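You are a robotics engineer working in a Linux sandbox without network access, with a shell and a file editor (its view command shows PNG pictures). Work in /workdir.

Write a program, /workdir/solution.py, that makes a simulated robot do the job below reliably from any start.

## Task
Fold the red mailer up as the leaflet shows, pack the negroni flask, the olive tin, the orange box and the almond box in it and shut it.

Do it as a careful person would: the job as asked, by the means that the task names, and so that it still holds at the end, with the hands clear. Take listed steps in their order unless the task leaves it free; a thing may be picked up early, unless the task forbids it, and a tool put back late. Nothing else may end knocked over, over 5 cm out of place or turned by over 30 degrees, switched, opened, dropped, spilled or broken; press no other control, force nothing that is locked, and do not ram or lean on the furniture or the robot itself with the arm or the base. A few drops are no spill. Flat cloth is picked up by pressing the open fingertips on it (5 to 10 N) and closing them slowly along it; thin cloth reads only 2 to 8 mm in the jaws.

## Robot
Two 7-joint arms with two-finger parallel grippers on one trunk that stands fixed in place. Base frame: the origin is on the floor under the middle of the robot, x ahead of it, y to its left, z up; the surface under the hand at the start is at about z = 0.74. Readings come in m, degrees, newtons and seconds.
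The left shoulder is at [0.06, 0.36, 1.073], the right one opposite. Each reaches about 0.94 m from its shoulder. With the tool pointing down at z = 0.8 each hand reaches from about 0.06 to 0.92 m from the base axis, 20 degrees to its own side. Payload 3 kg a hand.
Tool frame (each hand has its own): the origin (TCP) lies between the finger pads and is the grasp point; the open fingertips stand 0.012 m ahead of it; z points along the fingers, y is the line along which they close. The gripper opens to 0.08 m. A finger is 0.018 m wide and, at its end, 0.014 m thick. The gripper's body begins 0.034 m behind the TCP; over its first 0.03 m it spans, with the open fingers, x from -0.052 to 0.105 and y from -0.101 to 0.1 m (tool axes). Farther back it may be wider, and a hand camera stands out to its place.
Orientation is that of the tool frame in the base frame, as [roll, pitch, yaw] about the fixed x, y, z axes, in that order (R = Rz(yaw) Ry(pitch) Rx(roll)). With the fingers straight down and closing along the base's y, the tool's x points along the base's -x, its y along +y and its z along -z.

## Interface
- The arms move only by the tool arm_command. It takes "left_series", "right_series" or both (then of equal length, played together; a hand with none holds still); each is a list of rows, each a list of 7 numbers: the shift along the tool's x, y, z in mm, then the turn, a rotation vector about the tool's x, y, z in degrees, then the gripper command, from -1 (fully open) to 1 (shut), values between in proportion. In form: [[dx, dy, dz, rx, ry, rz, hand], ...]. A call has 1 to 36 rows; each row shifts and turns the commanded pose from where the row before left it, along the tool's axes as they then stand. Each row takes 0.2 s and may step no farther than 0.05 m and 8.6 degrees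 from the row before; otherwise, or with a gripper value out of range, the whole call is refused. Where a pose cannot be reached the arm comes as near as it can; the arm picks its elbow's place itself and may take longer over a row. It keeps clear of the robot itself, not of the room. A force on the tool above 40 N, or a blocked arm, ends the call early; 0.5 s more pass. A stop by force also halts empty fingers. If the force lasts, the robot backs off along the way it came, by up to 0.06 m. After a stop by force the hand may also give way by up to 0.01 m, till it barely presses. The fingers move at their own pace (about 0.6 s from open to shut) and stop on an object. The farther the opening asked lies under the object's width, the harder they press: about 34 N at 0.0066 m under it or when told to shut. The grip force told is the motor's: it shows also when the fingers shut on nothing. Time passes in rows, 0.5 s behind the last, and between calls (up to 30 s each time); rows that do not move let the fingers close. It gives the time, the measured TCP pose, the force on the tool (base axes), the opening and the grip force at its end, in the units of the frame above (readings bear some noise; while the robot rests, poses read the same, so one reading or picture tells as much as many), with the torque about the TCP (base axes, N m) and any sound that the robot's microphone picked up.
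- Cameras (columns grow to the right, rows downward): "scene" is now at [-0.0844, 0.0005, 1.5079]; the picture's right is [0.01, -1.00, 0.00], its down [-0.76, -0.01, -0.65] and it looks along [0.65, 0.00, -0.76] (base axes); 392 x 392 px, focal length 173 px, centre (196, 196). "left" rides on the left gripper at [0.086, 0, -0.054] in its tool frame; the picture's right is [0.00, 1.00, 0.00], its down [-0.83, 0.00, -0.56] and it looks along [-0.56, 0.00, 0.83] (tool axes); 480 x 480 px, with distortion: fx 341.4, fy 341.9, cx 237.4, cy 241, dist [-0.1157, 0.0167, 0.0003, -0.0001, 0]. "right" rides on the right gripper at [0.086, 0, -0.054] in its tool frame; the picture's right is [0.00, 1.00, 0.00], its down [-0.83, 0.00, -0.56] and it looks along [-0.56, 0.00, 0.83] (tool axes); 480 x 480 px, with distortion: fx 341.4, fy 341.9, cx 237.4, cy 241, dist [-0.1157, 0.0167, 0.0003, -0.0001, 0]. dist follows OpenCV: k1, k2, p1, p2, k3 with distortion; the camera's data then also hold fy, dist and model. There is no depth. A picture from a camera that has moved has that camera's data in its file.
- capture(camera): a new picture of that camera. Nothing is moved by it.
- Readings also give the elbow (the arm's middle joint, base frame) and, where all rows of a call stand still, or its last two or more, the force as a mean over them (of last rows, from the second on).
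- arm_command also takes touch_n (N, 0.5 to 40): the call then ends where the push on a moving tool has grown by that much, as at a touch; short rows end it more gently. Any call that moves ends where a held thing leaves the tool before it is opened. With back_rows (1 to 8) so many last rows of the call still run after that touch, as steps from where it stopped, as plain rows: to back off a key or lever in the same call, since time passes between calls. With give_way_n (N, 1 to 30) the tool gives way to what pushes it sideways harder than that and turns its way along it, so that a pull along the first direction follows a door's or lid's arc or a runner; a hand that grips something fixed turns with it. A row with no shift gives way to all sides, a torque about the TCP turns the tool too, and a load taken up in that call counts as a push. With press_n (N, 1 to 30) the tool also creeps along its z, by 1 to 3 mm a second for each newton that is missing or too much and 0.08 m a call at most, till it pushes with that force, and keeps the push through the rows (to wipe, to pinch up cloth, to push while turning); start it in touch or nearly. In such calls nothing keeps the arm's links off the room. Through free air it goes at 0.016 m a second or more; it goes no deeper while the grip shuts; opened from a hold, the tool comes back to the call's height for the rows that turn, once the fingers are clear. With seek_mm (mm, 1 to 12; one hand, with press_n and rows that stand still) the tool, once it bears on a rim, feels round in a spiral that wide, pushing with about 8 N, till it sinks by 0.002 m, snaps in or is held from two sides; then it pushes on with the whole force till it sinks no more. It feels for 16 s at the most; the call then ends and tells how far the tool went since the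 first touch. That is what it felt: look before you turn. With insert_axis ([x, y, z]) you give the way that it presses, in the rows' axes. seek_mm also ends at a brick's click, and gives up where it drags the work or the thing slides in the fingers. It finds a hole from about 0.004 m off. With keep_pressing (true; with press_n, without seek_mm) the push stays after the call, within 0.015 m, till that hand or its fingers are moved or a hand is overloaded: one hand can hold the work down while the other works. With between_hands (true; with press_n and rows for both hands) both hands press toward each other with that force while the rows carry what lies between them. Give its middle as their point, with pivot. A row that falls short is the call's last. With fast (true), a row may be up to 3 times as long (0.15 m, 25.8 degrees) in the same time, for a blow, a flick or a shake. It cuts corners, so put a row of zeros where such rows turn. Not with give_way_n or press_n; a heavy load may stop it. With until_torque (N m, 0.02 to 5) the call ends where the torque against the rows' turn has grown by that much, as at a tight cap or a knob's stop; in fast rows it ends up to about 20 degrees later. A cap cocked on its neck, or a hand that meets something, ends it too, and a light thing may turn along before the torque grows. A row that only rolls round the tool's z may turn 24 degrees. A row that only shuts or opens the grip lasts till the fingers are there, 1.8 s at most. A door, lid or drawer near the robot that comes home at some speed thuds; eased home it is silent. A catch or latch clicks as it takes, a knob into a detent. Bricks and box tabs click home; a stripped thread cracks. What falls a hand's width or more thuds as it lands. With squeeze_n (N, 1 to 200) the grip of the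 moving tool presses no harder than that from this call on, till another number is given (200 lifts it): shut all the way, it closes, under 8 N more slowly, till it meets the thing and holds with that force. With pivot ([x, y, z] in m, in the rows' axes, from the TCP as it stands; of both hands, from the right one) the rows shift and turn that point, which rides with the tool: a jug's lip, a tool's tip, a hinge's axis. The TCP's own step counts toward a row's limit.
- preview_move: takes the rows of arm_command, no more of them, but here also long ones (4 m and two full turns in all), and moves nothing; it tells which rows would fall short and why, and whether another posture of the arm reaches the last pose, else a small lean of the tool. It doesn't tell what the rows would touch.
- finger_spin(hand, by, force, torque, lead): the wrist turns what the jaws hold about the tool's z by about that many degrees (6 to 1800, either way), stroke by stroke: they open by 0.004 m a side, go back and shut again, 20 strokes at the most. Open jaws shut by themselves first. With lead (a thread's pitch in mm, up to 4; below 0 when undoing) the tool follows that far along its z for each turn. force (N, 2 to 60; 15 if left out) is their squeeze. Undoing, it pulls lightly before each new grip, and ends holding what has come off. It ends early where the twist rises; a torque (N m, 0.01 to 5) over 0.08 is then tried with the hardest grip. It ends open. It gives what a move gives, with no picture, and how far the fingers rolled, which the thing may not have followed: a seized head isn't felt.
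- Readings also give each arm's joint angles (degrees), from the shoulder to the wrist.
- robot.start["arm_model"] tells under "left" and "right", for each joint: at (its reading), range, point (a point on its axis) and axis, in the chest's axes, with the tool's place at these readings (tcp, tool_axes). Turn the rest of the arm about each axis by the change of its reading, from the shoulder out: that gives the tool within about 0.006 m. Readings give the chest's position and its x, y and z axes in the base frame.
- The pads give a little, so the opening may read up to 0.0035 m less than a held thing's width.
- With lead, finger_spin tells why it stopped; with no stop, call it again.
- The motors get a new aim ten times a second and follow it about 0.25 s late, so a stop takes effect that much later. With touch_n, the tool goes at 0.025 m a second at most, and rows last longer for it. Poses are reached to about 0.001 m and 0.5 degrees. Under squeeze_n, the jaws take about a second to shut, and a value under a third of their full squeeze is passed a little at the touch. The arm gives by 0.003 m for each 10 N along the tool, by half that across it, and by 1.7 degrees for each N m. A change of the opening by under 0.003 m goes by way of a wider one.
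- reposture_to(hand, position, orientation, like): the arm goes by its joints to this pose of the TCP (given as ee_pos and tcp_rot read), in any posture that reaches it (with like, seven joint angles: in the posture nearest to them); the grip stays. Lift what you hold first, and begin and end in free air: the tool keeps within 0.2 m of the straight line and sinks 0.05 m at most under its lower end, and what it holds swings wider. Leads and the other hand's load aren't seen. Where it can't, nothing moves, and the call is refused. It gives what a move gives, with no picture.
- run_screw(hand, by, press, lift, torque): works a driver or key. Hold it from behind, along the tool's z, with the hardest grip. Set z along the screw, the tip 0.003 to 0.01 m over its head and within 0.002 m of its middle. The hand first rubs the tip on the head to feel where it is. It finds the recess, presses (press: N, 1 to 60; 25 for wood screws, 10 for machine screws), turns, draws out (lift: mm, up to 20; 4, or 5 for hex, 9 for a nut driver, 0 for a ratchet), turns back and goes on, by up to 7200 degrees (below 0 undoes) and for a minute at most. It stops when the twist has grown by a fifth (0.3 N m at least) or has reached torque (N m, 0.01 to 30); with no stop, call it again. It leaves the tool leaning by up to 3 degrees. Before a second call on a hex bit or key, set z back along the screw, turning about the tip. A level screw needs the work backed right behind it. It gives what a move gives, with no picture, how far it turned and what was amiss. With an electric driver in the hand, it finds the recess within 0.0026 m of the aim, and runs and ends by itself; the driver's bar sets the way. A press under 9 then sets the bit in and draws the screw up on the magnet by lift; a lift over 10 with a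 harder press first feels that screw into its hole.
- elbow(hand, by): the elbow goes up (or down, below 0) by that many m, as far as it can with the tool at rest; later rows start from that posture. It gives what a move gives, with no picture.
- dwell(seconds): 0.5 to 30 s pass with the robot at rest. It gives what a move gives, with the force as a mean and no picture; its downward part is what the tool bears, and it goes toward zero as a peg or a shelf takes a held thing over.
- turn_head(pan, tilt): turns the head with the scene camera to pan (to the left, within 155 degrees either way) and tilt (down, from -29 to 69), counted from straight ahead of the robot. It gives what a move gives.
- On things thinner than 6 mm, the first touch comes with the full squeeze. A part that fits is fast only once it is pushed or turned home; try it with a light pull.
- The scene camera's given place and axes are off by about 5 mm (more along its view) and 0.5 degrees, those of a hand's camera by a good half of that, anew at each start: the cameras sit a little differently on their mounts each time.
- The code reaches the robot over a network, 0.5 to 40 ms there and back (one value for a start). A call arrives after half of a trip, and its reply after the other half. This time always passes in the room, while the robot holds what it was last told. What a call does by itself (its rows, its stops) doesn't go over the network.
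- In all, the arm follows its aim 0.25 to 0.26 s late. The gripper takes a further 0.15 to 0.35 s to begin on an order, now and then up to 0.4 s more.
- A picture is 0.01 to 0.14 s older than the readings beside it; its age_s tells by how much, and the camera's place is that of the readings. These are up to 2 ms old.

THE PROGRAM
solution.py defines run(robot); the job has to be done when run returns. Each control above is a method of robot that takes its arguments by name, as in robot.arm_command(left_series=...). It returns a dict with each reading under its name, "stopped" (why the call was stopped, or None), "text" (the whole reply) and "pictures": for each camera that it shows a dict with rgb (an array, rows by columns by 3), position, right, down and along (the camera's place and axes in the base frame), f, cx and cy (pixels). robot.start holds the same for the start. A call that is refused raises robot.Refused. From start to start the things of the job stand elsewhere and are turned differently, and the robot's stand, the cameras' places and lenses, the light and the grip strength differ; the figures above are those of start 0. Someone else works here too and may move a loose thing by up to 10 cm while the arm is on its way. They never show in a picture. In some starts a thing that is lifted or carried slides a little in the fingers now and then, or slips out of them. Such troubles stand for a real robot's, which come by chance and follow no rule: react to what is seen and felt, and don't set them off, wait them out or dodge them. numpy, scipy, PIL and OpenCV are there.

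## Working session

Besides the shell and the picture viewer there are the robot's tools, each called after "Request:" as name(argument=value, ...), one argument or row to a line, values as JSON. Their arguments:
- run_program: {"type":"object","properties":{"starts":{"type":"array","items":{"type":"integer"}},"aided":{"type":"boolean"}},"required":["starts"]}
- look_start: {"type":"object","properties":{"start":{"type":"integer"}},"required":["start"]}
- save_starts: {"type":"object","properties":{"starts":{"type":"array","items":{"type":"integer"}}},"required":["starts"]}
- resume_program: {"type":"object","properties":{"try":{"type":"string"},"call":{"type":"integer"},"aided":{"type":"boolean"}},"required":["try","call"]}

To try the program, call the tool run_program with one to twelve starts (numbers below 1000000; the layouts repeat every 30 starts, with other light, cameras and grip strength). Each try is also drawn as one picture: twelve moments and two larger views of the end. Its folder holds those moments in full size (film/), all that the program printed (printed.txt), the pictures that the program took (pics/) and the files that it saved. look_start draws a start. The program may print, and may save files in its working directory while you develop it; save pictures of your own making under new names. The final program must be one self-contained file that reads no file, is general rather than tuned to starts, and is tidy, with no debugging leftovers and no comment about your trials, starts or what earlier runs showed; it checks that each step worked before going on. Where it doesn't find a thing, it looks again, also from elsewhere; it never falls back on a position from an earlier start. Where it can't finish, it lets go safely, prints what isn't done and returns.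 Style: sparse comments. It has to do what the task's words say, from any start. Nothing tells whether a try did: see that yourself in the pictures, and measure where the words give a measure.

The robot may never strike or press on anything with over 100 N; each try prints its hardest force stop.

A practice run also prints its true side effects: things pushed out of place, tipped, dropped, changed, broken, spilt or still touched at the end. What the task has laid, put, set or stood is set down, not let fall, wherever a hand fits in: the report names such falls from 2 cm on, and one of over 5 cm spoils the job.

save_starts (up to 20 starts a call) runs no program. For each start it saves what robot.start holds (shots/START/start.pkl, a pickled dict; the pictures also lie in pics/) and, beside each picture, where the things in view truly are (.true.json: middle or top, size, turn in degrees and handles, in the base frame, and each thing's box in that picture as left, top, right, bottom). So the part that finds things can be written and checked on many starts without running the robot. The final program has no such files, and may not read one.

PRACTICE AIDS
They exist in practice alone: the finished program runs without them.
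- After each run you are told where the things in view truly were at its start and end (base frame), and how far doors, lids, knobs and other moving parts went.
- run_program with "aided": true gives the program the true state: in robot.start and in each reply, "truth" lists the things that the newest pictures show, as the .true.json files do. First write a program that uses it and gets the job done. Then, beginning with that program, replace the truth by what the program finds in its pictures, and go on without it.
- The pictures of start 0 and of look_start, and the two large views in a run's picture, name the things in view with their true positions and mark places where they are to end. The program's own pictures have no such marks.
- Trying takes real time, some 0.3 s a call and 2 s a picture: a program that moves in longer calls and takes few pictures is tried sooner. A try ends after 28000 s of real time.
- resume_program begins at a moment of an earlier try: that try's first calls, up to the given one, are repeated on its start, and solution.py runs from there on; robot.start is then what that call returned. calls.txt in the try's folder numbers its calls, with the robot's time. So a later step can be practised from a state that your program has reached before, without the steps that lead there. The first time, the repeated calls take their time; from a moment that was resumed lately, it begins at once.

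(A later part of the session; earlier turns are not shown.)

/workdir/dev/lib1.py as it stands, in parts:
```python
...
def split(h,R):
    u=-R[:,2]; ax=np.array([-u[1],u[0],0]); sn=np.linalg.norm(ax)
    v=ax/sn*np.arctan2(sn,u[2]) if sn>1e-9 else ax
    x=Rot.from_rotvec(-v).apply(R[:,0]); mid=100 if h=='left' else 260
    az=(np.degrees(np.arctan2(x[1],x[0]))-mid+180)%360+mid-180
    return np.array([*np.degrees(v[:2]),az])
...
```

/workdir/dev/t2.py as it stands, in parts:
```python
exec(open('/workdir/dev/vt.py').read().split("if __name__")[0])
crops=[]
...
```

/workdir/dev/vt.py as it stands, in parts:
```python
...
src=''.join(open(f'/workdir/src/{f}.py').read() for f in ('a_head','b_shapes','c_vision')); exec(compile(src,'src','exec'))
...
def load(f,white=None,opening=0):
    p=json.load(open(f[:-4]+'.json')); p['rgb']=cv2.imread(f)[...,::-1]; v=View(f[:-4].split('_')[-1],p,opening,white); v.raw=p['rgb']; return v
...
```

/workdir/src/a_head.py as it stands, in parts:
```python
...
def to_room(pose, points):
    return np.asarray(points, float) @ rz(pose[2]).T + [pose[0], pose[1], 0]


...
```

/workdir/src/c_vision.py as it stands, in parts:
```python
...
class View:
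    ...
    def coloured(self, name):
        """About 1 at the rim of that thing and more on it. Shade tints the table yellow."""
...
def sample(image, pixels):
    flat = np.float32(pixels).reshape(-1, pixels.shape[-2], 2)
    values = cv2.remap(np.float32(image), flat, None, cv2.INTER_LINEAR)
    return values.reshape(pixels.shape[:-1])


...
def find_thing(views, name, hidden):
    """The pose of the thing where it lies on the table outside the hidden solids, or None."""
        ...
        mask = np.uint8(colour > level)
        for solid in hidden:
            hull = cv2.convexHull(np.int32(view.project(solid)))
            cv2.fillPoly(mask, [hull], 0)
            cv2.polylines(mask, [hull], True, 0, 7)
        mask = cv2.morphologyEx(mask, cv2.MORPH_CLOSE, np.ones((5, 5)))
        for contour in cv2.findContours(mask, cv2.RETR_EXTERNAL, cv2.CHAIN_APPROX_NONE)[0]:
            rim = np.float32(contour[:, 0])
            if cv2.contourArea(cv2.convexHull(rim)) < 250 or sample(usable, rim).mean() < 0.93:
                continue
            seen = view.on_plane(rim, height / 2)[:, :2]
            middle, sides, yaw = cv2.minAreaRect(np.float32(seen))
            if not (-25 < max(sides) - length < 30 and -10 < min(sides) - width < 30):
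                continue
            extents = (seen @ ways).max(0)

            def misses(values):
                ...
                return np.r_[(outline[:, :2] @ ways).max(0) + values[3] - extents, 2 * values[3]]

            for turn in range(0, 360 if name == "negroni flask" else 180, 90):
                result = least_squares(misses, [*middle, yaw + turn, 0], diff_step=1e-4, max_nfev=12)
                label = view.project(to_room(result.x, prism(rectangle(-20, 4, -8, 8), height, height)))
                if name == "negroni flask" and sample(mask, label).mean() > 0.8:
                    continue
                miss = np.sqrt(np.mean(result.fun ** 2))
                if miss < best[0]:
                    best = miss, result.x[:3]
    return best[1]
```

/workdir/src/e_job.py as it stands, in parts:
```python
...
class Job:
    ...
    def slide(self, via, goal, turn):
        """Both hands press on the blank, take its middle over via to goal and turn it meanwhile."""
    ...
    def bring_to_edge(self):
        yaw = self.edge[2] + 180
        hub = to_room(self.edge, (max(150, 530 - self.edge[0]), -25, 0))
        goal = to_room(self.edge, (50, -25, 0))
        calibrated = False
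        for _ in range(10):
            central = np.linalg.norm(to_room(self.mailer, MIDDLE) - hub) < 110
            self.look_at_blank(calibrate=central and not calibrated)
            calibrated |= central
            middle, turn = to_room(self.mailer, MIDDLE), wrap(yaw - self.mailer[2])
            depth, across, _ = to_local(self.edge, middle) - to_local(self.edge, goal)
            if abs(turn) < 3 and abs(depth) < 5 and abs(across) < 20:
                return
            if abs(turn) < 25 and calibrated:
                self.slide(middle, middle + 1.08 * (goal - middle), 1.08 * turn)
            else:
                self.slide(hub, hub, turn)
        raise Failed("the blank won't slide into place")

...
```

```bash
cd /workdir && dev/tr 074 62 | grep -v "hold_flat\|ease_off\|look_at_blank" | cut -c1-200
```

```text
# runs/074_start11
== STEP 0 find the mailer and the things call 0 real 0s robot 0s
== STEP 1 clear room for folding call 9 real 18s robot 7s
== STEP 2 bring the blank to the table's edge call 62 real 100s robot 80s
 FIT 71 q=0.97 err[-0.4 -0.5]-0.2 {} 
 FIT 71 q=0.98 err[-0.3 -0.8]-0.1 {} [0.3 1.3 -2. 0.1 0.1 -0.3 0.5 0.2 1.5 0.6 0.1 -0.1]
72 slide:877 L[497 107 13]F[0 1 0]w0 R[469 -140 14]F[-1 0 1]w0 box[482 -16 0]-97t0 
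73 slide:878 L[497 105 5]F[-1 1 4]w0 R[467 -138 5]F[-4 -2 7]w0 box[482 -16 0]-97t0 
74 slide:880 L[491 102 5]F[2 1 4]w0 R[462 -141 5]F[4 1 7]w0 box[477 -19 0]-97t0 
75 slide:882 L[589 94 5]F[0 0 3]w0 R[400 -63 5]F[2 -2 7]w0 box[491 19 0]-135t0 
76 slide:887 L[587 95 41]F[0 0 0]w0 R[400 -62 39]F[0 0 -1]w0 box[490 19 1]-135t0 
 FIT 79 q=0.97 err[0. -0.9]-0.2 {} 
80 slide:877 L[461 104 14]F[0 0 1]w0 R[640 -72 15]F[-1 0 1]w0 box[490 19 1]-135t0 
81 slide:878 L[459 106 5]F[-2 -2 6]w0 R[640 -74 5]F[0 0 4]w0 box[490 19 0]-135t0 
82 slide:880 L[459 103 5]F[-2 4 10]w0 R[640 -77 5]F[0 2 5]w0 box[491 16 1]-135t0 
83 slide:882 L[569 114 5]F[-3 3 11]w0 R[572 -142 5]F[4 1 7]w0 box[520 20 1]-168t0 
84 slide:887 L[569 113 38]F[0 -1 -1]w0 R[569 -141 39]F[0 0 0]w0 box[519 20 1]-169t0 
 FIT 87 q=0.96 err[0.6 -0.7]-0.5 {} 
88 slide:877 L[542 105 12]F[-1 -1 0]w0 R[590 -141 13]F[-1 0 -1]w0 box[519 20 1]-169t0 
89 slide:878 L[543 109 5]F[-1 0 5]w0 R[593 -138 5]F[-1 -1 5]w0 box[520 20 1]-168t0 
90 slide:880 L[543 109 5]F[-2 2 5]w0 R[593 -138 5]F[-1 0 5]w0 box[520 20 1]-168t0 
91 slide:882 L[410 114 5]F[1 0 5]w0 R[405 -139 5]F[4 -1 9]w0 box[386 26 1]-177t0 
92 slide:887 L[410 114 40]F[-1 1 0]w0 R[403 -139 38]F[0 0 0]w0 box[386 26 1]-178t0 
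 FIT 95 q=0.87 err[0.2 -0.4]-0.4 {} 
96 slide:877 L[423 109 14]F[0 1 0]w0 R[431 -145 15]F[1 0 1]w0 box[386 26 1]-178t0 
97 slide:878 L[422 109 5]F[-1 -1 5]w0 R[433 -143 5]F[-2 0 5]w0 box[387 27 1]-178t0 
98 slide:880 L[422 109 5]F[-2 0 6]w0 R[433 -143 5]F[-2 0 5]w0 box[387 27 1]-178t0 
99 slide:882 L[419 111 6]F[2 -2 5]w0 R[417 -142 6]F[3 -1 3]w0 box[384 28 1]-178t0 
100 slide:887 L[418 111 40]F[0 0 0]w0 R[415 -141 40]F[0 1 0]w0 box[385 28 1]-179t0 
 FIT 103 q=0.86 err[-0.5 -0.8]-0.5 {} 
104 slide:877 L[425 113 14]F[-2 0 0]w0 R[430 -143 13]F[0 0 -1]w0 box[386 28 1]-179t0 
105 slide:878 L[426 112 5]F[2 3 5]w0 R[429 -142 5]F[0 -1 6]w0 box[386 28 1]-179t0 
106 slide:880 L[426 112 5]F[1 2 5]w0 R[429 -142 5]F[0 0 7]w0 box[386 28 1]-179t0 
107 slide:882 L[423 113 6]F[4 0 4]w0 R[417 -140 5]F[6 1 5]w0 box[384 28 1]-179t0 
108 slide:887 L[420 114 40]F[1 1 0]w0 R[414 -141 39]F[0 -1 -1]w0 box[385 28 1]-179t0 
 FIT 111 q=0.85 err[-0.3 -0.9]+0.1 {} 
112 slide:877 L[425 109 16]F[0 0 0]w0 R[427 -142 15]F[0 1 0]w0 box[385 28 1]-179t0 
113 slide:878 L[423 111 5]F[2 -3 5]w0 R[428 -141 5]F[-2 2 6]w0 box[385 28 1]-179t0 
114 slide:880 L[423 111 5]F[1 -2 4]w0 R[428 -141 5]F[-1 2 7]w0 box[385 28 1]-179t0 
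115 slide:882 L[421 112 5]F[5 -2 5]w0 R[420 -141 5]F[4 0 5]w0 box[384 28 1]-180t0 
116 slide:887 L[418 113 39]F[0 0 0]w0 R[416 -141 41]F[1 0 0]w0 box[385 28 1]-180t0 
 FIT 119 q=0.88 err[-0.7 -0.3]-0.4 {} 
120 slide:877 L[422 111 15]F[0 0 0]w0 R[426 -143 14]F[-1 1 0]w0 box[385 28 1]-180t0 
121 slide:878 L[423 111 5]F[-2 2 6]w0 R[426 -142 5]F[0 -1 5]w0 box[386 28 0]-180t0 
122 slide:880 L[423 111 5]F[-3 2 7]w0 R[426 -142 5]F[0 0 6]w0 box[386 28 0]-180t0 
123 slide:882 L[422 112 5]F[5 0 4]w0 R[419 -141 5]F[6 -2 6]w0 box[384 29 1]-180t0 
124 slide:887 L[417 112 38]F[1 0 0]w0 R[416 -140 39]F[1 0 -1]w0 box[384 29 1]-180t0 
 FIT 127 q=0.89 err[-0.4 -0.4]+0.2 {} 
128 slide:877 L[424 108 17]F[-1 0 0]w0 R[423 -141 15]F[0 0 -1]w0 box[385 29 1]-180t0 
129 slide:878 L[426 111 5]F[-2 -2 7]w0 R[424 -141 5]F[-2 0 6]w0 box[385 29 1]-180t0 
130 slide:880 L[426 111 5]F[-3 -2 8]w0 R[424 -141 5]F[-2 0 6]w0 box[385 29 1]-180t0 
131 slide:882 L[422 113 5]F[6 -2 5]w0 R[421 -140 5]F[6 -1 6]w0 box[384 29 1]-180t0 
132 slide:887 L[418 114 38]F[0 0 0]w0 R[415 -141 39]F[0 0 0]w0 box[384 29 1]-180t0 
 FIT 135 q=0.86 err[-0.3 -0.4]+0.2 {} 
136 slide:877 L[425 112 12]F[0 1 -1]w0 R[423 -143 16]F[0 1 0]w0 box[385 29 1]-180t0 
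137 slide:878 L[425 110 6]F[0 0 2]w0 R[424 -141 5]F[-3 -2 12]w0 box[386 29 1]-180t0 
138 slide:880 L[425 110 6]F[1 0 3]w0 R[424 -141 5]F[-2 -2 12]w0 box[386 29 1]-180t0 
139 slide:882 L[419 112 6]F[3 -1 2]w0 R[422 -140 5]F[7 -1 9]w0 box[384 29 1]-180t0 
140 slide:887 L[417 111 41]F[0 0 0]w0 R[417 -139 37]F[0 0 0]w0 box[384 29 1]-180t0 
 FIT 143 q=0.86 err[-0.7 -0.4]+0.1 {} 
144 slide:877 L[422 109 11]F[0 0 1]w0 R[424 -142 15]F[1 0 0]w0 box[385 29 1]-180t0 
145 slide:878 L[426 112 5]F[1 -2 5]w0 R[423 -140 5]F[-2 2 8]w0 box[385 30 1]-180t0 
146 slide:880 L[426 112 5]F[1 -1 6]w0 R[423 -140 5]F[-2 2 8]w0 box[385 30 1]-180t0 
147 slide:882 L[421 113 5]F[4 -1 5]w0 R[420 -140 5]F[7 -3 7]w0 box[384 30 1]-180t0 
148 slide:887 L[420 113 39]F[0 1 -2]w0 R[417 -140 38]F[0 1 0]w0 box[384 30 1]-180t0 
== FAILED the blank won't slide into place
152 let_go:1251 L[420 113 40]F[-1 0 0]w20 box[384 30 1]-180t0 
153 let_go:1253 L[431 130 128]F[0 0 0]w20 box[384 30 1]-180t0 
154 let_go:1251 R[417 -140 39]F[0 -1 0]w20 box[384 30 1]-180t0 
155 let_go:1253 R[428 -155 127]F[-1 -1 0]w20 box[384 30 1]-180t0 
```

```bash
cd /workdir && python3 - <<'E'
p='/workdir/src/e_job.py'; s=open(p).read()
s=s.replace("goal = to_room(self.edge, (50, -25, 0))","goal = to_room(self.edge, (47, -25, 0))")
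s=s.replace("abs(turn) < 3 and abs(depth) < 5 and abs(across) < 20","abs(turn) < 4 and abs(depth) < 9 and abs(across) < 25")
s=s.replace("self.slide(middle, middle + 1.08 * (goal - middle), 1.08 * turn)","self.slide(middle, goal + (goal - middle) * (0.1 + 3 / np.hypot(depth, across)), 1.2 * turn)")
open(p,'w').write(s)
E
dev/b 9
```

```text
(no output)
```

Request:
run_program(
  starts=[11,0],
  aided=true,
)

```text
start 11: the program ran to its end; ended at 455 s after 281 calls; force stops 1, the hardest at 43 N; side effects: none; picture: runs/075_start11/film.png
truly, at the start (base frame, m): red mailer middle [0.482, -0.016, 0.741], turned -97.0 degrees; negroni flask middle [0.531, 0.361, 0.749], turned -60.0 degrees; red mailer inside top [0.486, -0.017, 0.743], turned -97.0 degrees; olive tin middle [0.663, 0.245, 0.749], turned -61.0 degrees; orange box middle [0.517, -0.364, 0.749], turned -146.0 degrees; almond box middle [0.693, -0.383, 0.75], turned -96.0 degrees; red mailer right back ear middle [0.554, -0.147, 0.741], turned to 0.0 degrees (shut 90.0, open 0.0); red mailer right lid wing middle [0.645, -0.145, 0.741], turned to 0.0 degrees (shut 90.0, open 0.0); red mailer left inner wall middle [0.505, 0.175, 0.741], turned to 0.0 degrees (shut 90.0, open 0.0); red mailer left wall top middle [0.501, 0.143, 0.741], turned to 0.0 degrees (shut 90.0, open 0.0); red mailer right inner wall middle [0.459, -0.208, 0.741], turned to 0.0 degrees (shut 90.0, open 0.0); red mailer right wall top middle [0.463, -0.176, 0.741], turned to 0.0 degrees (shut 90.0, open 0.0); red mailer left back ear middle [0.583, 0.093, 0.741], turned to 0.0 degrees (shut 90.0, open 0.0); red mailer right outer wall middle [0.467, -0.144, 0.741], turned to -0.0 degrees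 (shut 90.0, open 0.0); red mailer left outer wall middle [0.497, 0.111, 0.741], turned to -0.0 degrees (shut 90.0, open 0.0); red mailer left lid wing middle [0.67, 0.07, 0.741], turned to 0.0 degrees (shut 90.0, open 0.0)
truly, at the end (base frame, m): red mailer middle [0.616, 0.005, 0.741], turned -90.0 degrees; negroni flask middle [0.62, 0.036, 0.752], turned 0.0 degrees; red mailer inside top [0.62, 0.005, 0.743], turned -90.0 degrees; olive tin middle [0.669, 0.455, 0.749], turned 0.0 degrees; orange box middle [0.614, -0.144, 0.749], turned 179.0 degrees; almond box middle [0.55, -0.455, 0.75], turned -180.0 degrees; red mailer right lid wing middle [0.677, -0.105, 0.859], turned to 1.5 degrees (shut 90.0, open 0.0); red mailer right wall top middle [0.616, -0.091, 0.801], turned to 86.3 degrees (shut 90.0, open 0.0); red mailer right outer wall middle [0.615, -0.094, 0.771], turned to 89.5 degrees (shut 90.0, open 0.0); red mailer right inner wall middle [0.616, -0.087, 0.772], turned to 93.0 degrees (shut 90.0, open 0.0); red mailer right front ear middle [0.582, -0.09, 0.77], turned to 89.5 degrees (shut 90.0, open 0.0); red mailer tuck flap middle [0.677, 0.004, 0.941], turned to 0.6 degrees (shut 90.0, open 0.0); red mailer lid middle [0.678, 0.004, 0.858], turned to 4.4 degrees (shut 90.0, open 0.0); red mailer front wall middle [0.557, 0.005, 0.771], turned to 89.0 degrees (shut 90.0, open 0.0); red mailer back wall middle [0.677, 0.004, 0.771], turned to 86.5 degrees (shut 90.0, open 0.0); red mailer left wall top middle [0.617, 0.1, 0.801], turned to 80.2 degrees (shut 90.0, open 0.0)
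truly, parts that move: red mailer right back ear turns from 90 (shut) to 0 (open) degrees: 0 at the start, -39.7 to 142.6 on the way, 89.5 at the end; red mailer right lid wing turns from 90 (shut) to 0 (open) degrees: 0 at the start, -0.1 to 5 on the way, 1.5 at the end; red mailer left inner wall turns from 90 (shut) to 0 (open) degrees: 0 at the start, -1.5 to 103.4 on the way, 99 at the end; red mailer left wall top turns from 90 (shut) to 0 (open) degrees: 0 at the start, -1.5 to 98.1 on the way, 80.2 at the end; red mailer right inner wall turns from 90 (shut) to 0 (open) degrees: 0 at the start, -0.7 to 111.3 on the way, 93 at the end; red mailer right wall top turns from 90 (shut) to 0 (open) degrees: 0 at the start, -0.9 to 86.4 on the way, 86.3 at the end; red mailer left back ear turns from 90 (shut) to 0 (open) degrees: 0 at the start, -39.7 to 145.9 on the way, 89.5 at the end; red mailer right outer wall turns from 90 (shut) to 0 (open) degrees: -0 at the start, -1.7 to 90.5 on the way, 89.5 at the end
FAILED pack the four things stopped in row 3 (right hand): the force on the tool passed its limit at 43 N (the readings are from after the stop); the commanded pose is now the measured one

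start 0: the program ran to its end; ended at 113 s after 105 calls; force stops 0; side effects: none; picture: runs/075_start0/film.png
truly, at the start (base frame, m): red mailer middle [0.696, -0.077, 0.741], turned 114.0 degrees; negroni flask middle [0.589, 0.377, 0.749], turned -108.0 degrees; red mailer inside top [0.692, -0.078, 0.743], turned 114.0 degrees; olive tin middle [0.703, 0.253, 0.749], turned 22.0 degrees; orange box middle [0.607, -0.485, 0.749], turned 102.0 degrees; almond box middle [0.62, -0.364, 0.75], turned 73.0 degrees; red mailer left lid wing middle [0.579, -0.248, 0.741], turned to 0.0 degrees (shut 90.0, open 0.0); red mailer left back ear middle [0.666, -0.223, 0.741], turned to 0.0 degrees (shut 90.0, open 0.0); red mailer lid middle [0.536, -0.149, 0.741], turned to -0.0 degrees (shut 90.0, open 0.0); red mailer right inner wall middle [0.617, 0.099, 0.741], turned to 0.0 degrees (shut 90.0, open 0.0); red mailer tuck flap middle [0.46, -0.183, 0.741], turned to -0.0 degrees (shut 90.0, open 0.0); red mailer right wall top middle [0.63, 0.07, 0.741], turned to 0.0 degrees (shut 90.0, open 0.0); red mailer back wall middle [0.615, -0.113, 0.741], turned to -0.0 degrees (shut 90.0, open 0.0); red mailer right back ear middle [0.567, -0.002, 0.741], turned to 0.0 degrees (shut 90.0, open 0.0); red mailer left wall top middle [0.762, -0.224, 0.741], turned to 0.0 degrees (shut 90.0, open 0.0); red mailer left outer wall middle [0.748, -0.194, 0.741], turned to -0.0 degrees (shut 90.0, open 0.0)
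truly, at the end (base frame, m): red mailer middle [0.696, -0.077, 0.741], turned 114.0 degrees; negroni flask middle [0.537, 0.454, 0.749], turned 0.0 degrees; red mailer inside top [0.692, -0.078, 0.743], turned 114.0 degrees; olive tin middle [0.703, 0.253, 0.749], turned 22.0 degrees; orange box middle [0.607, -0.485, 0.749], turned 102.0 degrees; almond box middle [0.709, -0.454, 0.75], turned 0.0 degrees; red mailer left inner wall middle [0.775, -0.253, 0.741], turned to 0.0 degrees (shut 90.0, open 0.0); red mailer left wall top middle [0.762, -0.224, 0.741], turned to 0.0 degrees (shut 90.0, open 0.0); red mailer left back ear middle [0.666, -0.223, 0.741], turned to 0.0 degrees (shut 90.0, open 0.0); red mailer left outer wall middle [0.748, -0.194, 0.741], turned to -0.0 degrees (shut 90.0, open 0.0); red mailer left lid wing middle [0.579, -0.248, 0.741], turned to 0.0 degrees (shut 90.0, open 0.0); red mailer left front ear middle [0.825, -0.152, 0.741], turned to -0.0 degrees (shut 90.0, open 0.0); red mailer back wall middle [0.615, -0.113, 0.741], turned to -0.0 degrees (shut 90.0, open 0.0)
truly, parts that move: red mailer left lid wing turns from 90 (shut) to 0 (open) degrees: 0 at the start, 0 to 0 on the way, 0 at the end; red mailer left back ear turns from 90 (shut) to 0 (open) degrees: 0 at the start, 0 to 0 on the way, 0 at the end; red mailer lid turns from 90 (shut) to 0 (open) degrees: -0 at the start, -0 to -0 on the way, -0 at the end; red mailer right inner wall turns from 90 (shut) to 0 (open) degrees: 0 at the start, 0 to 0 on the way, 0 at the end; red mailer tuck flap turns from 90 (shut) to 0 (open) degrees: -0 at the start, -0 to -0 on the way, -0 at the end; red mailer right wall top turns from 90 (shut) to 0 (open) degrees: 0 at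 the start, 0 to 0 on the way, 0 at the end; red mailer back wall turns from 90 (shut) to 0 (open) degrees: -0 at the start, -0 to -0 on the way, -0 at the end; red mailer right back ear turns from 90 (shut) to 0 (open) degrees: 0 at the start, 0 to 0 on the way, 0 at the end
FAILED clear room for folding can't get hold of the olive tin
```

```bash
cd /workdir; grep -h "^==" runs/075*/trace.txt
```

```text
== STEP 0 find the mailer and the things call 0 real 0s robot 0s
== STEP 1 clear room for folding call 9 real 18s robot 6s
== FAILED can't get hold of the olive tin
== STEP 0 find the mailer and the things call 0 real 0s robot 0s
== STEP 1 clear room for folding call 9 real 16s robot 7s
== STEP 2 bring the blank to the table's edge call 62 real 104s robot 81s
== STEP 3 fold the front wall call 96 real 193s robot 136s
== STEP 4 fold the back wall call 114 real 239s robot 169s
== STEP 5 fold the right side call 145 real 324s robot 218s
== STEP 6 fold the left side call 194 real 498s robot 312s
== STEP 7 pack the four things call 239 real 640s robot 393s
== FAILED stopped in row 3 (right hand): the force on the tool passed its limit at 43 N (the readings are from after the stop); the commanded pose is now the measured one
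```

```bash
cd /workdir && dev/tr 075_start11 145 | grep -v "hold_flat\|ease_off\|look_at_blank" | cut -c1-200
```

```text
# runs/075_start11
== STEP 0 find the mailer and the things call 0 real 0s robot 0s
== STEP 1 clear room for folding call 9 real 16s robot 7s
== STEP 2 bring the blank to the table's edge call 62 real 104s robot 81s
== STEP 3 fold the front wall call 96 real 193s robot 136s
== STEP 4 fold the back wall call 114 real 239s robot 169s
== STEP 5 fold the right side call 145 real 324s robot 218s
146 pinch_front:950 L[-84 -62 81]F[0 0 0]w40 box[0 0 1]-0t0 
147 pinch_front:951 L[-64 -65 27]F[1 1 0]w40 box[0 0 1]-0t0 
148 pinch_front:952 L[-65 -59 27]F[0 -1 0]w12 box[0 2 0]-1t0 
149 pinch_front:953 L[-65 -59 27]F[0 -1 -1]w3 box[-2 0 1]-0t0 bw=80 fw=90 
150 pinch_front:954 L[-65 -58 27]F[-1 0 1]w3 box[-2 0 1]-0t0 
151 take_hold:1028 R[-3 419 239]F[-1 1 0]w0 box[-2 0 0]-0t0 
152 carry:969 L[-65 -59 28]F[0 1 0]w3 box[-2 0 1]-0t1 
153 carry:970 L[-129 63 29]F[-1 1 -1]w3 box[-189 126 2]+91t1 bw=78 
154 carry:975 L[-65 -59 27]F[0 -1 0]w3 box[-1 0 1]+0t0 
155 take_hold:1034 L[-64 -59 27]F[-1 -2 8]w3 box[-1 0 1]+0t0 
156 take_hold:1035 L[-64 -59 27]F[1 0 7]w3 R[133 -68 215]F[0 0 1]w0 box[-1 0 1]+0t0 
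 FIT 157 q=0.88 err[-0. -0.9]+0.2 {'back': 80} 
158 fold_ears:1044 L[-63 -60 27]F[0 0 6]w3 R[233 1 90]F[0 0 1]w80 box[0 -1 1]+0t0 
159 fold_ears:1046 L[-63 -60 27]F[-1 -1 8]w3 R[140 -42 26]F[1 0 1]w80 box[0 -1 0]+0t0 rbe=-17 
160 fold_ears:1047 L[-63 -59 27]F[0 -1 11]w3 R[108 -3 27]F[0 0 0]w26 box[0 1 0]+1t0 rfe=80 
161 fold_ears:1049 L[-63 -59 27]F[1 -1 8]w3 R[164 -4 26]F[0 0 -1]w30 box[0 0 1]+0t0 rfe=39 
162 fold_ears:1046 L[-64 -59 27]F[1 0 7]w3 R[142 50 28]F[-1 -1 0]w80 box[0 0 1]+0t0 
163 fold_ears:1047 L[-64 -59 27]F[0 0 7]w3 R[113 11 28]F[0 1 0]w26 box[0 0 1]+0t0 rbe=71 
164 fold_ears:1049 L[-63 -60 27]F[0 0 8]w3 R[165 11 27]F[0 0 0]w30 box[0 0 1]+0t0 rbe=34 
165 fold_ears:1050 L[-63 -60 27]F[1 1 6]w3 R[134 5 28]F[0 0 0]w70 box[0 0 1]+0t0 
166 fold_ears:1051 L[-64 -59 27]F[-1 0 6]w3 R[90 2 25]F[3 1 1]w40 box[-1 0 1]+1t0 rbe=108 rfe=111 
167 fold_ears:1052 L[-64 -60 26]F[-1 0 6]w3 R[70 3 26]F[3 0 0]w54 box[-1 0 0]+1t0 rbe=143 rfe=149 
168 fold_ears:1053 L[-63 -60 26]F[-2 -1 10]w3 R[165 -1 25]F[0 -1 1]w40 box[0 -1 0]+0t0 rbe=74 rfe=78 
169 raise_side:1069 L[-65 -65 47]F[0 0 0]w3 R[246 2 16]F[1 0 1]w0 box[1 -2 20]+0t8 bw=73 fw=76 lbe=-14 
170 raise_side:1071 R[204 0 12]F[1 -1 0]w0 box[0 -2 20]+0t8 
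171 raise_side:1072 L[-63 -63 26]F[1 -2 10]w3 box[0 -1 1]+0t0 fw=84 riw=5 row=11 rwt=6 
172 raise_side:1073 L[-64 -63 26]F[-1 -2 8]w3 R[158 -10 74]F[1 1 0]w0 box[0 -2 4]+0t4 fw=87 rfe=85 row=55 
173 raise_side:1074 L[-64 -60 26]F[-2 -3 10]w3 box[0 -2 3]-1t2 fw=92 rfe=88 
174 raise_side:1075 L[-63 -60 26]F[-1 -1 9]w2 R[112 -10 91]F[1 1 -1]w0 box[0 -1 1]-1t0 rbe=88 row=86 
175 roll_inner_wall:1086 L[-64 -60 26]F[0 -1 9]w2 R[88 -10 94]F[3 1 1]w0 box[0 0 1]+0t0 rbe=92 riw=13 row=90 rwt=17 
176 roll_inner_wall:1087 L[-64 -59 26]F[-1 -1 11]w2 R[110 -5 78]F[0 0 3]w54 box[-1 0 0]+0t0 rwt=27 
177 roll_inner_wall:1088 L[-64 -59 26]F[0 -2 9]w2 R[76 -7 49]F[0 1 4]w50 box[-1 0 0]+0t0 rbe=97 riw=60 rwt=48 
178 roll_inner_wall:1091 L[-64 -60 26]F[0 1 -1]w2 box[-1 -1 1]+0t0 fw=90 
179 roll_inner_wall:1092 L[-64 -60 27]F[1 0 0]w40 R[77 -8 48]F[0 -2 2]w50 box[-1 0 0]+1t0 fw=84 
180 roll_inner_wall:1094 L[-121 135 126]F[-1 0 0]w0 box[-1 0 0]+1t0 rbe=89 row=87 rwt=52 
181 roll_inner_wall:1096 L[-123 74 126]F[-1 1 0]w0 box[-1 -1 0]+1t0 bw=86 
182 roll_inner_wall:1097 R[89 -5 25]F[-1 0 0]w24 box[0 1 0]+0t0 riw=81 rwt=78 
183 seat_tabs:1111 R[93 -5 25]F[-2 -1 9]w9 box[-2 2 1]+0t0 bw=89 riw=111 row=90 rwt=69 
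184 seat_tabs:1111 R[93 -4 25]F[-3 -1 8]w9 box[-2 2 1]+0t0 
185 seat_tabs:1111 R[94 -4 17]F[1 -8 23]w10 box[-2 2 1]+0t0 riw=100 rwt=80 heard: click, click 
186 roll_inner_wall:1099 R[94 -6 22]F[1 -1 0]w10 box[0 0 4]+0t1 
187 roll_inner_wall:1100 R[94 -6 22]F[0 0 0]w40 box[0 1 0]+0t0 
188 roll_inner_wall:1101 R[96 -6 85]F[0 0 0]w40 box[0 1 0]+0t0 
189 roll_inner_wall:1102 L[-199 109 128]F[1 0 0]w0 box[0 1 0]+0t0 
190 look_at_box:1132 L[-222 -21 159]F[1 -1 0]w0 box[0 1 0]+0t0 
191 look_at_box:1133 L[-134 -64 217]F[-1 0 -1]w0 R[134 -64 214]F[1 0 0]w0 box[0 1 0]+0t0 
 FIT 193 q=0.73 err[0.6 -3.1]-1.2 {'front': 85, 'back': 94} 
== STEP 6 fold the left side call 194 real 498s robot 312s
195 take_hold:1032 R[100 -50 100]F[0 0 0]w40 box[2 -2 0]-0t0 
196 pinch_front:950 R[78 -63 82]F[0 0 0]w40 box[2 -2 0]-0t0 
197 pinch_front:951 R[61 -60 30]F[0 0 0]w40 box[2 -2 0]-0t0 
198 pinch_front:952 R[59 -59 29]F[0 0 0]w12 box[1 1 0]+1t0 
199 pinch_front:953 R[59 -59 29]F[-1 0 1]w2 box[3 0 1]-0t0 fw=90 
200 pinch_front:954 R[59 -59 29]F[-1 0 0]w3 box[3 0 1]-0t0 
201 take_hold:1034 R[59 -59 29]F[0 -1 8]w3 box[3 0 0]-0t0 
202 take_hold:1035 L[-134 -66 214]F[0 1 0]w0 R[59 -59 29]F[0 -3 10]w3 box[3 0 0]-0t0 
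 FIT 203 q=0.91 err[0.4 -1.1]-0.2 {'back': 93} 
204 fold_ears:1044 L[-230 1 91]F[0 0 1]w80 R[57 -60 29]F[2 -3 10]w3 box[-1 0 0]-0t0 
205 fold_ears:1046 L[-142 -42 27]F[0 0 0]w80 R[57 -60 29]F[1 -2 9]w3 box[-1 0 0]-0t0 
206 fold_ears:1047 L[-106 -4 28]F[-1 0 0]w26 R[57 -59 29]F[1 0 8]w3 box[0 0 1]-0t0 lfe=83 
207 fold_ears:1049 L[-165 -3 26]F[-1 1 1]w30 R[57 -59 29]F[0 -1 10]w3 box[0 0 1]-0t0 lfe=40 
208 fold_ears:1046 L[-141 50 26]F[0 0 -1]w80 R[57 -59 29]F[1 -1 9]w3 box[0 0 0]-0t0 
209 fold_ears:1047 L[-113 12 28]F[-1 1 -2]w26 R[57 -59 29]F[0 -1 8]w3 box[0 0 1]-0t0 lbe=70 
210 fold_ears:1049 L[-163 14 28]F[1 0 2]w30 R[57 -59 29]F[1 -1 7]w3 box[0 0 0]-0t0 lbe=34 
211 fold_ears:1050 L[-132 5 27]F[0 0 0]w70 R[57 -59 29]F[0 0 5]w3 box[0 0 1]-0t0 lfe=44 
212 fold_ears:1051 L[-93 0 28]F[-2 0 2]w40 R[57 -59 29]F[1 0 7]w3 box[0 0 1]-0t0 lbe=104 lfe=108 
213 fold_ears:1052 L[-71 1 28]F[-2 1 0]w54 R[58 -59 29]F[3 -1 5]w3 box[1 1 1]-1t0 lbe=146 lfe=150 
214 fold_ears:1053 L[-164 -1 28]F[1 -1 0]w40 R[57 -60 29]F[2 0 7]w3 box[0 0 0]-0t0 lbe=76 lfe=79 
215 raise_side:1069 L[-247 -3 14]F[1 0 0]w0 R[59 -64 49]F[0 0 -1]w3 box[0 -2 33]-0t9 
216 raise_side:1071 L[-205 1 12]F[-1 1 -1]w0 box[0 -2 34]-0t9 
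217 raise_side:1072 R[57 -63 29]F[2 0 6]w3 box[0 -1 7]-0t7 liw=4 low=9 lwt=5 
218 raise_side:1073 L[-160 -8 73]F[0 0 -1]w0 R[57 -63 29]F[2 0 6]w3 box[-1 -2 5]+1t5 lbe=84 lfe=85 low=54 
219 raise_side:1074 R[57 -60 29]F[0 -2 9]w3 box[0 -1 1]-0t0 
220 raise_side:1075 L[-109 -10 91]F[-2 0 1]w0 R[57 -60 29]F[-1 -1 10]w3 box[0 -1 0]-0t0 lfe=89 low=87 
221 roll_inner_wall:1086 L[-89 -9 94]F[-3 1 -1]w0 R[57 -60 29]F[0 -1 9]w3 box[0 0 1]-0t0 liw=13 low=90 lwt=17 
222 roll_inner_wall:1087 L[-109 -5 78]F[-1 0 3]w53 R[57 -60 29]F[1 1 8]w3 box[0 0 0]-0t0 lbe=90 lwt=28 
223 roll_inner_wall:1088 L[-77 -4 48]F[0 -1 1]w50 R[57 -60 29]F[0 0 9]w3 box[1 0 0]-0t0 liw=9 lwt=95 
224 roll_inner_wall:1091 R[57 -61 29]F[0 1 0]w3 box[0 0 1]-0t0 
225 roll_inner_wall:1092 R[57 -61 29]F[1 -1 0]w40 box[0 0 0]-0t0 
226 roll_inner_wall:1094 R[122 135 126]F[0 0 0]w0 box[0 0 0]-1t0 bw=86 low=87 
227 roll_inner_wall:1096 R[121 74 128]F[1 1 0]w0 box[0 -2 0]-2t0 lwt=98 rlw=3 
228 roll_inner_wall:1097 L[-88 -6 25]F[1 0 1]w24 box[0 -3 0]-1t0 liw=61 
229 seat_tabs:1111 L[-96 -5 25]F[-1 -3 7]w9 box[-1 1 1]-0t1 liw=103 low=90 lwt=77 
230 seat_tabs:1111 L[-96 -4 25]F[-1 -1 7]w10 box[-1 1 1]-0t1 liw=100 lwt=80 heard: click, click 
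231 roll_inner_wall:1099 L[-96 -4 25]F[-1 -2 7]w10 box[-1 1 1]-0t1 
232 roll_inner_wall:1100 L[-96 -5 25]F[1 0 1]w40 box[-3 -2 0]-1t0 
233 roll_inner_wall:1101 L[-93 -4 81]F[0 0 0]w40 box[-3 -2 0]-1t0 
234 roll_inner_wall:1102 R[201 109 126]F[1 0 0]w0 box[-3 -2 0]-1t0 
235 look_at_box:1132 R[218 -21 160]F[0 -1 0]w0 box[-3 -2 0]-1t0 
236 look_at_box:1133 L[-136 -66 216]F[0 -1 0]w0 R[137 -63 216]F[0 0 0]w0 box[-3 -2 0]-1t0 
 FIT 238 q=0.90 err[-0.2 -0.6]+0.4 {'front': 99, 'back': 91} 
== STEP 7 pack the four things call 239 real 640s robot 393s
240 pack:1156 L[-261 -38 169]F[0 0 0]w0 box[0 -1 0]+0t0 
241 pack:1156 R[260 -42 169]F[0 0 -1]w0 box[0 -1 0]+0t0 
242 rise:745<pick:766 L[578 263 169]F[0 0 0]w0 box[614 2 0]-90t0 
243 pick:771 L[533 455 119]F[1 0 -1]w72 box[614 2 0]-90t0 
 FIND 244 negroni flask [536. 456. 359.] true [534. 456. 9.] 0.0 t0
245 pick:779 L[534 454 38]F[-1 0 1]w72 box[614 2 0]-90t0 
246 pick:780 L[537 457 7]F[0 0 0]w72 box[614 2 0]-90t0 
247 pick:781 L[537 457 7]F[1 0 0]w44 box[614 2 0]-90t0 
248 pick:782 L[537 457 7]F[0 0 0]w44 box[614 2 0]-90t0 
249 pick:783 L[536 456 35]F[0 0 -2]w44 box[614 2 0]-90t0 
250 pack_one:1144 L[-140 -1 82]F[0 0 0]w44 box[0 -1 0]+0t0 
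251 pack_one:1145 L[-35 3 82]F[0 1 0]w44 box[0 -1 0]+0t0 
252 pack_one:1146 L[-32 4 72]F[-1 0 -1]w44 box[0 -1 0]+0t0 
253 set_down:796<pack_one:1147 L[-32 5 18]F[0 0 0]w44 box[0 -1 0]+0t0 
254 set_down:797<pack_one:1147 L[-32 5 18]F[0 0 1]w48 box[0 -1 0]+0t0 
255 pack_one:1148 L[-34 0 90]F[0 0 0]w48 box[0 -1 0]+0t0 
256 pack_one:1149 L[-250 -39 114]F[0 1 0]w48 box[0 -1 0]+0t0 
257 rise:745<pick:766 R[571 -258 169]F[1 0 -1]w0 box[614 2 0]-90t0 
258 pick:771 R[433 -453 115]F[1 1 0]w72 box[614 2 0]-90t0 
 FIND 259 orange box [431. -455. 1.] true [432. -455. 9.] -180.0 t0
260 pick:779 R[431 -455 34]F[-1 1 1]w72 box[614 2 0]-90t0 
261 pick:780 R[431 -455 10]F[0 0 0]w72 box[614 2 0]-90t0 
262 pick:781 R[431 -455 10]F[0 0 1]w44 box[614 2 0]-90t0 
263 pick:782 R[431 -455 10]F[0 0 0]w44 box[614 2 0]-90t0 
264 pick:783 R[432 -454 34]F[0 0 0]w44 box[614 2 0]-90t0 
265 pack_one:1144 R[140 -1 84]F[0 0 0]w34 box[0 -1 0]+0t0 
266 pack_one:1145 R[129 -1 83]F[-2 0 -1]w0 box[0 -1 0]+0t0 STOP stopped in row 2 (right hand): the held thing left the tool; the commanded pose is now the
267 rise:745<pack_one:1151 R[132 0 99]F[-1 -1 1]w0 box[0 -1 0]+0t0 
268 look_over_table:688 L[520 298 366]F[0 0 -1]w0 R[519 -302 365]F[1 0 0]w0 box[614 2 0]-90t0 
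 FIND 270 orange box [614. -145. 179.] true [614. -144. 9.] 179.0 t0
271 rise:745<pick:766 R[519 -302 365]F[1 1 0]w0 box[614 2 0]-90t0 
272 pick:771 R[614 -146 116]F[0 0 1]w72 box[614 2 0]-90t0 
 FIND 273 orange box [613. -144. 179.] true [614. -144. 9.] 179.0 t0
274 pick:779 R[616 -140 61]F[0 0 5]w72 box[616 3 0]-90t0 riw=93 rwt=86 STOP stopped in row 3 (right hand): the force on the tool passed its limit at 43 N (the reading
== FAILED stopped in row 3 (right hand): the force on the tool passed its limit at 43 N (the readings are from after the stop); the commanded pose is now the measured one
278 let_go:1251 L[520 298 366]F[0 0 0]w20 R[615 -141 61]F[0 0 3]w72 box[616 2 0]-90t0 
279 let_go:1253 L[554 298 450]F[0 0 -1]w20 box[616 2 0]-90t0 
280 let_go:1251 R[615 -141 61]F[0 -1 4]w80 box[616 5 0]-90t0 
281 let_go:1253 R[608 -142 151]F[0 0 0]w80 box[616 5 0]-90t0 
```

```bash
cd /workdir && dev/tr 075_start0 30 62| cut -c1-120; ls runs/075_start0/pics | grep png | tr '\n' ' '
```

```text
# runs/075_start0
== STEP 0 find the mailer and the things call 0 real 0s robot 0s
== STEP 1 clear room for folding call 9 real 18s robot 6s
30 pick:783 R[620 -365 37]F[1 0 -1]w43 box[696 -77 0]+114t0 
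31 put_aside:819 R[705 -454 34]F[-1 1 0]w43 box[696 -77 0]+114t0 
32 set_down:796<put_aside:820 R[706 -454 8]F[0 0 -1]w43 box[696 -77 0]+114t0 
33 set_down:797<put_aside:820 R[706 -454 8]F[0 0 0]w70 box[696 -77 0]+114t0 
34 rise:745<put_aside:825 R[705 -456 115]F[0 0 0]w70 box[696 -77 0]+114t0 
 FIND 35 almond box [707. -455. 179.] true [709. -454. 10.] 0.0 t0
36 rise:745<pick:766 L[539 455 115]F[0 0 0]w69 box[696 -77 0]+114t0 
37 pick:771 L[701 251 111]F[0 0 0]w72 box[696 -77 0]+114t0 
 FIND 38 olive tin None true [703. 253. 9.] 22.0 t0
39 look_over_table:688 L[524 298 368]F[0 0 0]w0 R[517 -299 366]F[0 0 0]w0 box[696 -77 0]+114t0 
 FIND 41 olive tin None true [703. 253. 9.] 22.0 t0
42 look_over_table:688 L[689 310 301]F[0 0 0]w0 R[695 -312 303]F[-1 0 0]w0 box[696 -77 0]+114t0 
 FIND 44 olive tin [704. 251. 23.] true [703. 253. 9.] 22.0 t0
45 rise:745<pick:766 L[690 310 300]F[0 0 0]w0 box[696 -77 0]+114t0 
46 pick:771 L[702 255 120]F[0 0 0]w72 box[696 -77 0]+114t0 
 FIND 47 olive tin None true [703. 253. 9.] 22.0 t0
48 look_over_table:688 L[520 299 357]F[0 1 0]w0 R[518 -296 363]F[0 0 0]w0 box[696 -77 0]+114t0 
 FIND 50 olive tin None true [703. 253. 9.] 22.0 t0
51 look_over_table:688 L[691 309 301]F[0 1 0]w0 R[693 -311 296]F[1 0 -1]w0 box[696 -77 0]+114t0 
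 FIND 53 olive tin [703. 251. 22.] true [703. 253. 9.] 22.0 t0
54 rise:745<pick:766 L[691 308 302]F[0 -1 0]w0 box[696 -77 0]+114t0 
55 pick:771 L[704 253 116]F[0 0 1]w72 box[696 -77 0]+114t0 
 FIND 56 olive tin None true [703. 253. 9.] 22.0 t0
57 look_over_table:688 L[515 300 362]F[1 0 0]w0 R[518 -309 364]F[0 0 0]w0 box[696 -77 0]+114t0 
 FIND 59 olive tin None true [703. 253. 9.] 22.0 t0
60 look_over_table:688 L[692 310 301]F[-1 0 0]w0 R[690 -304 299]F[0 0 -1]w0 box[696 -77 0]+114t0 
 FIND 62 olive tin [703. 251. 23.] true [703. 253. 9.] 22.0 t0
== FAILED can't get hold of the olive tin
000_left.png 000_right.png 000_scene.png 002_left.png 003_right.png 005_left.png 006_right.png 009_left.png 010_right.png 014_left.png 027_left.png 030_right.png 042_right.png 046_left.png 048_left.png 049_right.png 052_left.png 053_right.png 056_left.png 059_left.png 060_right.png 062_left.png 063_right.png 066_left.png 069_left.png 070_right.png 072_left.png 073_right.png 077_left.png 079_left.png 080_right.png 082_left.png 083_right.png 087_left.png 089_left.png 090_right.png 092_left.png 093_right.png 097_left.png 099_left.png 100_right.png 103_left.png 104_right.png 107_left.png 110_left.png 111_right.png 113_left.png 114_right.png 115_scene.png 116_left.png 117_right.png 
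```

```bash
cd /workdir && cat dev/vt.py | head -40; python3 -c "
from PIL import Image
a=[Image.open('runs/075_start0/pics/'+n).convert('RGB').resize((480,480)) for n in ('046_left.png','048_left.png','052_left.png')]
m=Image.new('RGB',(1440,480))
for i,x in enumerate(a): m.paste(x,(480*i,0))
m.save('dev/v.png')"
```

```text
import sys,json,glob,time,numpy as np,cv2
src=''.join(open(f'/workdir/src/{f}.py').read() for f in ('a_head','b_shapes','c_vision')); exec(compile(src,'src','exec'))
np.set_printoptions(suppress=True,precision=1,linewidth=200)
PIV={'back wall':(0,88.4),'lid':(0,175),'tuck flap':(0,258.5),'front wall':(0,-88)}
for _n,_s in (('left',-1),('right',1)):
    for _k,_v in {'outer wall':(128.3,0),'wall top':(160.8,0),'inner wall':(192.6,0),'back ear':(121,87.3),'front ear':(121,-87.3),'lid wing':(108,177.5)}.items(): PIV[_n+' '+_k]=(_s*_v[0],_v[1])
def truth(n):
    T={}
    for f in glob.glob(f'/workdir/shots/{n%30}/pics/*.true.json'):
        for t in json.load(open(f))['things']: T[t['name'].replace('red mailer ','')]=t
    A=[(0,0)]+[PIV[n] for n in T if n in PIV]; W=[T['red mailer']['centre'][:2]]+[T[n]['centre'][:2] for n in T if n in PIV]
    A=np.array(A,float); W=np.array(W)*1000; a=A-A.mean(0); w=W-W.mean(0)
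    yaw=np.degrees(np.arctan2((a[:,0]*w[:,1]-a[:,1]*w[:,0]).sum(),(a*w).sum())); o=W.mean(0)-rz(yaw)[:2,:2]@A.mean(0)
    return T,np.array([*o,yaw])
def load(f,white=None,opening=0):
    p=json.load(open(f[:-4]+'.json')); p['rgb']=cv2.imread(f)[...,::-1]; v=View(f[:-4].split('_')[-1],p,opening,white); v.raw=p['rgb']; return v
def loadall(fs):
    W={}; V=[]
    for f in fs:
        v=load(f,W.get(f[-8:])); W[f[-8:]]=v.white; V.append(v)
    return V
def overlay(v,solids,name='mailer',k=2):
    o=cv2.resize(np.clip(255*(v.raw[...,::-1]/255.)**.7,0,255).astype(np.uint8),None,fx=k,fy=k,interpolation=cv2.INTER_CUBIC)
    m,n=silhouette(v,solids)
    if len(m):
        px=v.project(marked(np.vstack(solids),m)); off,ok=edge_offsets(v,px,n,3)
        for p,a,b in zip(px,off,ok): cv2.circle(o,tuple(int(t) for t in np.round((p+.5)*k-.5)),1,(0,255,0) if b and abs(a)<2 else (255,255,0) if b else (255,0,255),-1)
    return o
if __name__=='__main__':
    exec(src[src.index('def find_thing'):].replace('return best[1]','return best').replace('best = (2.8, None)','best = (9, None)'))
    for d in sorted(glob.glob('/workdir/runs/067_*')):
        n=int(d.split('start')[1]); T,tp=truth(n); V=loadall(sorted(glob.glob(d+'/pics/*.png'))[3:]); t=time.time()
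        p,_,q=fit_mailer(V,tp,{},calibrate=True); S=mailer_solids(p,{}); s=f'{n} '
        for name in THINGS:
            c=np.array([*np.array(T[name]['centre'][:2])*1000,T[name]['yaw']]); s+=f'| {name[:3]} '
            for v in V:
                m,f=find_thing([v],name,S)
                if f is None: continue
                e=to_local(c,[*f[:2],0])[:2]
                s+=f'BAD{m:.1f} ' if np.linalg.norm(e)>20 else f"{m:.1f}({e[0]:.0f},{e[1]:.0f},{wrap(f[2]-c[2],90):.0f}) "
```

View /workdir/dev/v.png

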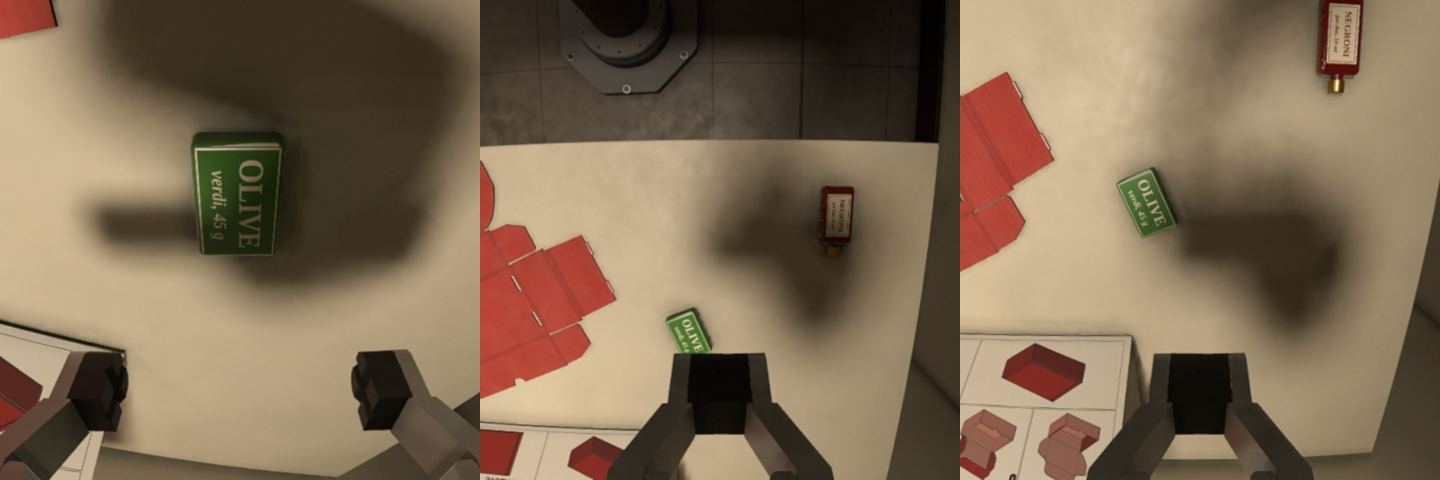

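```bash
cd /workdir && df -h . | tail -1 && cat > dev/t1.py <<'E'
exec(open('/workdir/dev/vt.py').read().split("if __name__")[0])
s=src[src.index('def find_thing'):].replace("            if cv2.contourArea(","            if cv2.contourArea(cv2.convexHull(rim))>250: print(level,cv2.contourArea(cv2.convexHull(rim)),sample(usable, rim).mean())\n            if cv2.contourArea(").replace("                if miss < best[0]:","                print('  miss',miss,result.x,sides)\n                if miss < best[0]:")
exec(s)
w=load('/workdir/runs/075_start0/pics/002_left.png').white
v=load('/workdir/runs/075_start0/pics/046_left.png',w,72)
print(find_thing([v],'olive tin',[]))
c=v.coloured('olive tin'); cv2.imwrite('/workdir/dev/v.png',cv2.resize(np.uint8(np.clip(c[100:290,160:320]*80+80,0,255)),None,fx=3,fy=3))
E
python3 dev/t1.py
```

```text
/dev/vda        252G  1.8G   80G   3% /
0.7 13367.5 0.6697039
1 11940.0 0.7688679
1.4 10728.5 0.9080189
None
```

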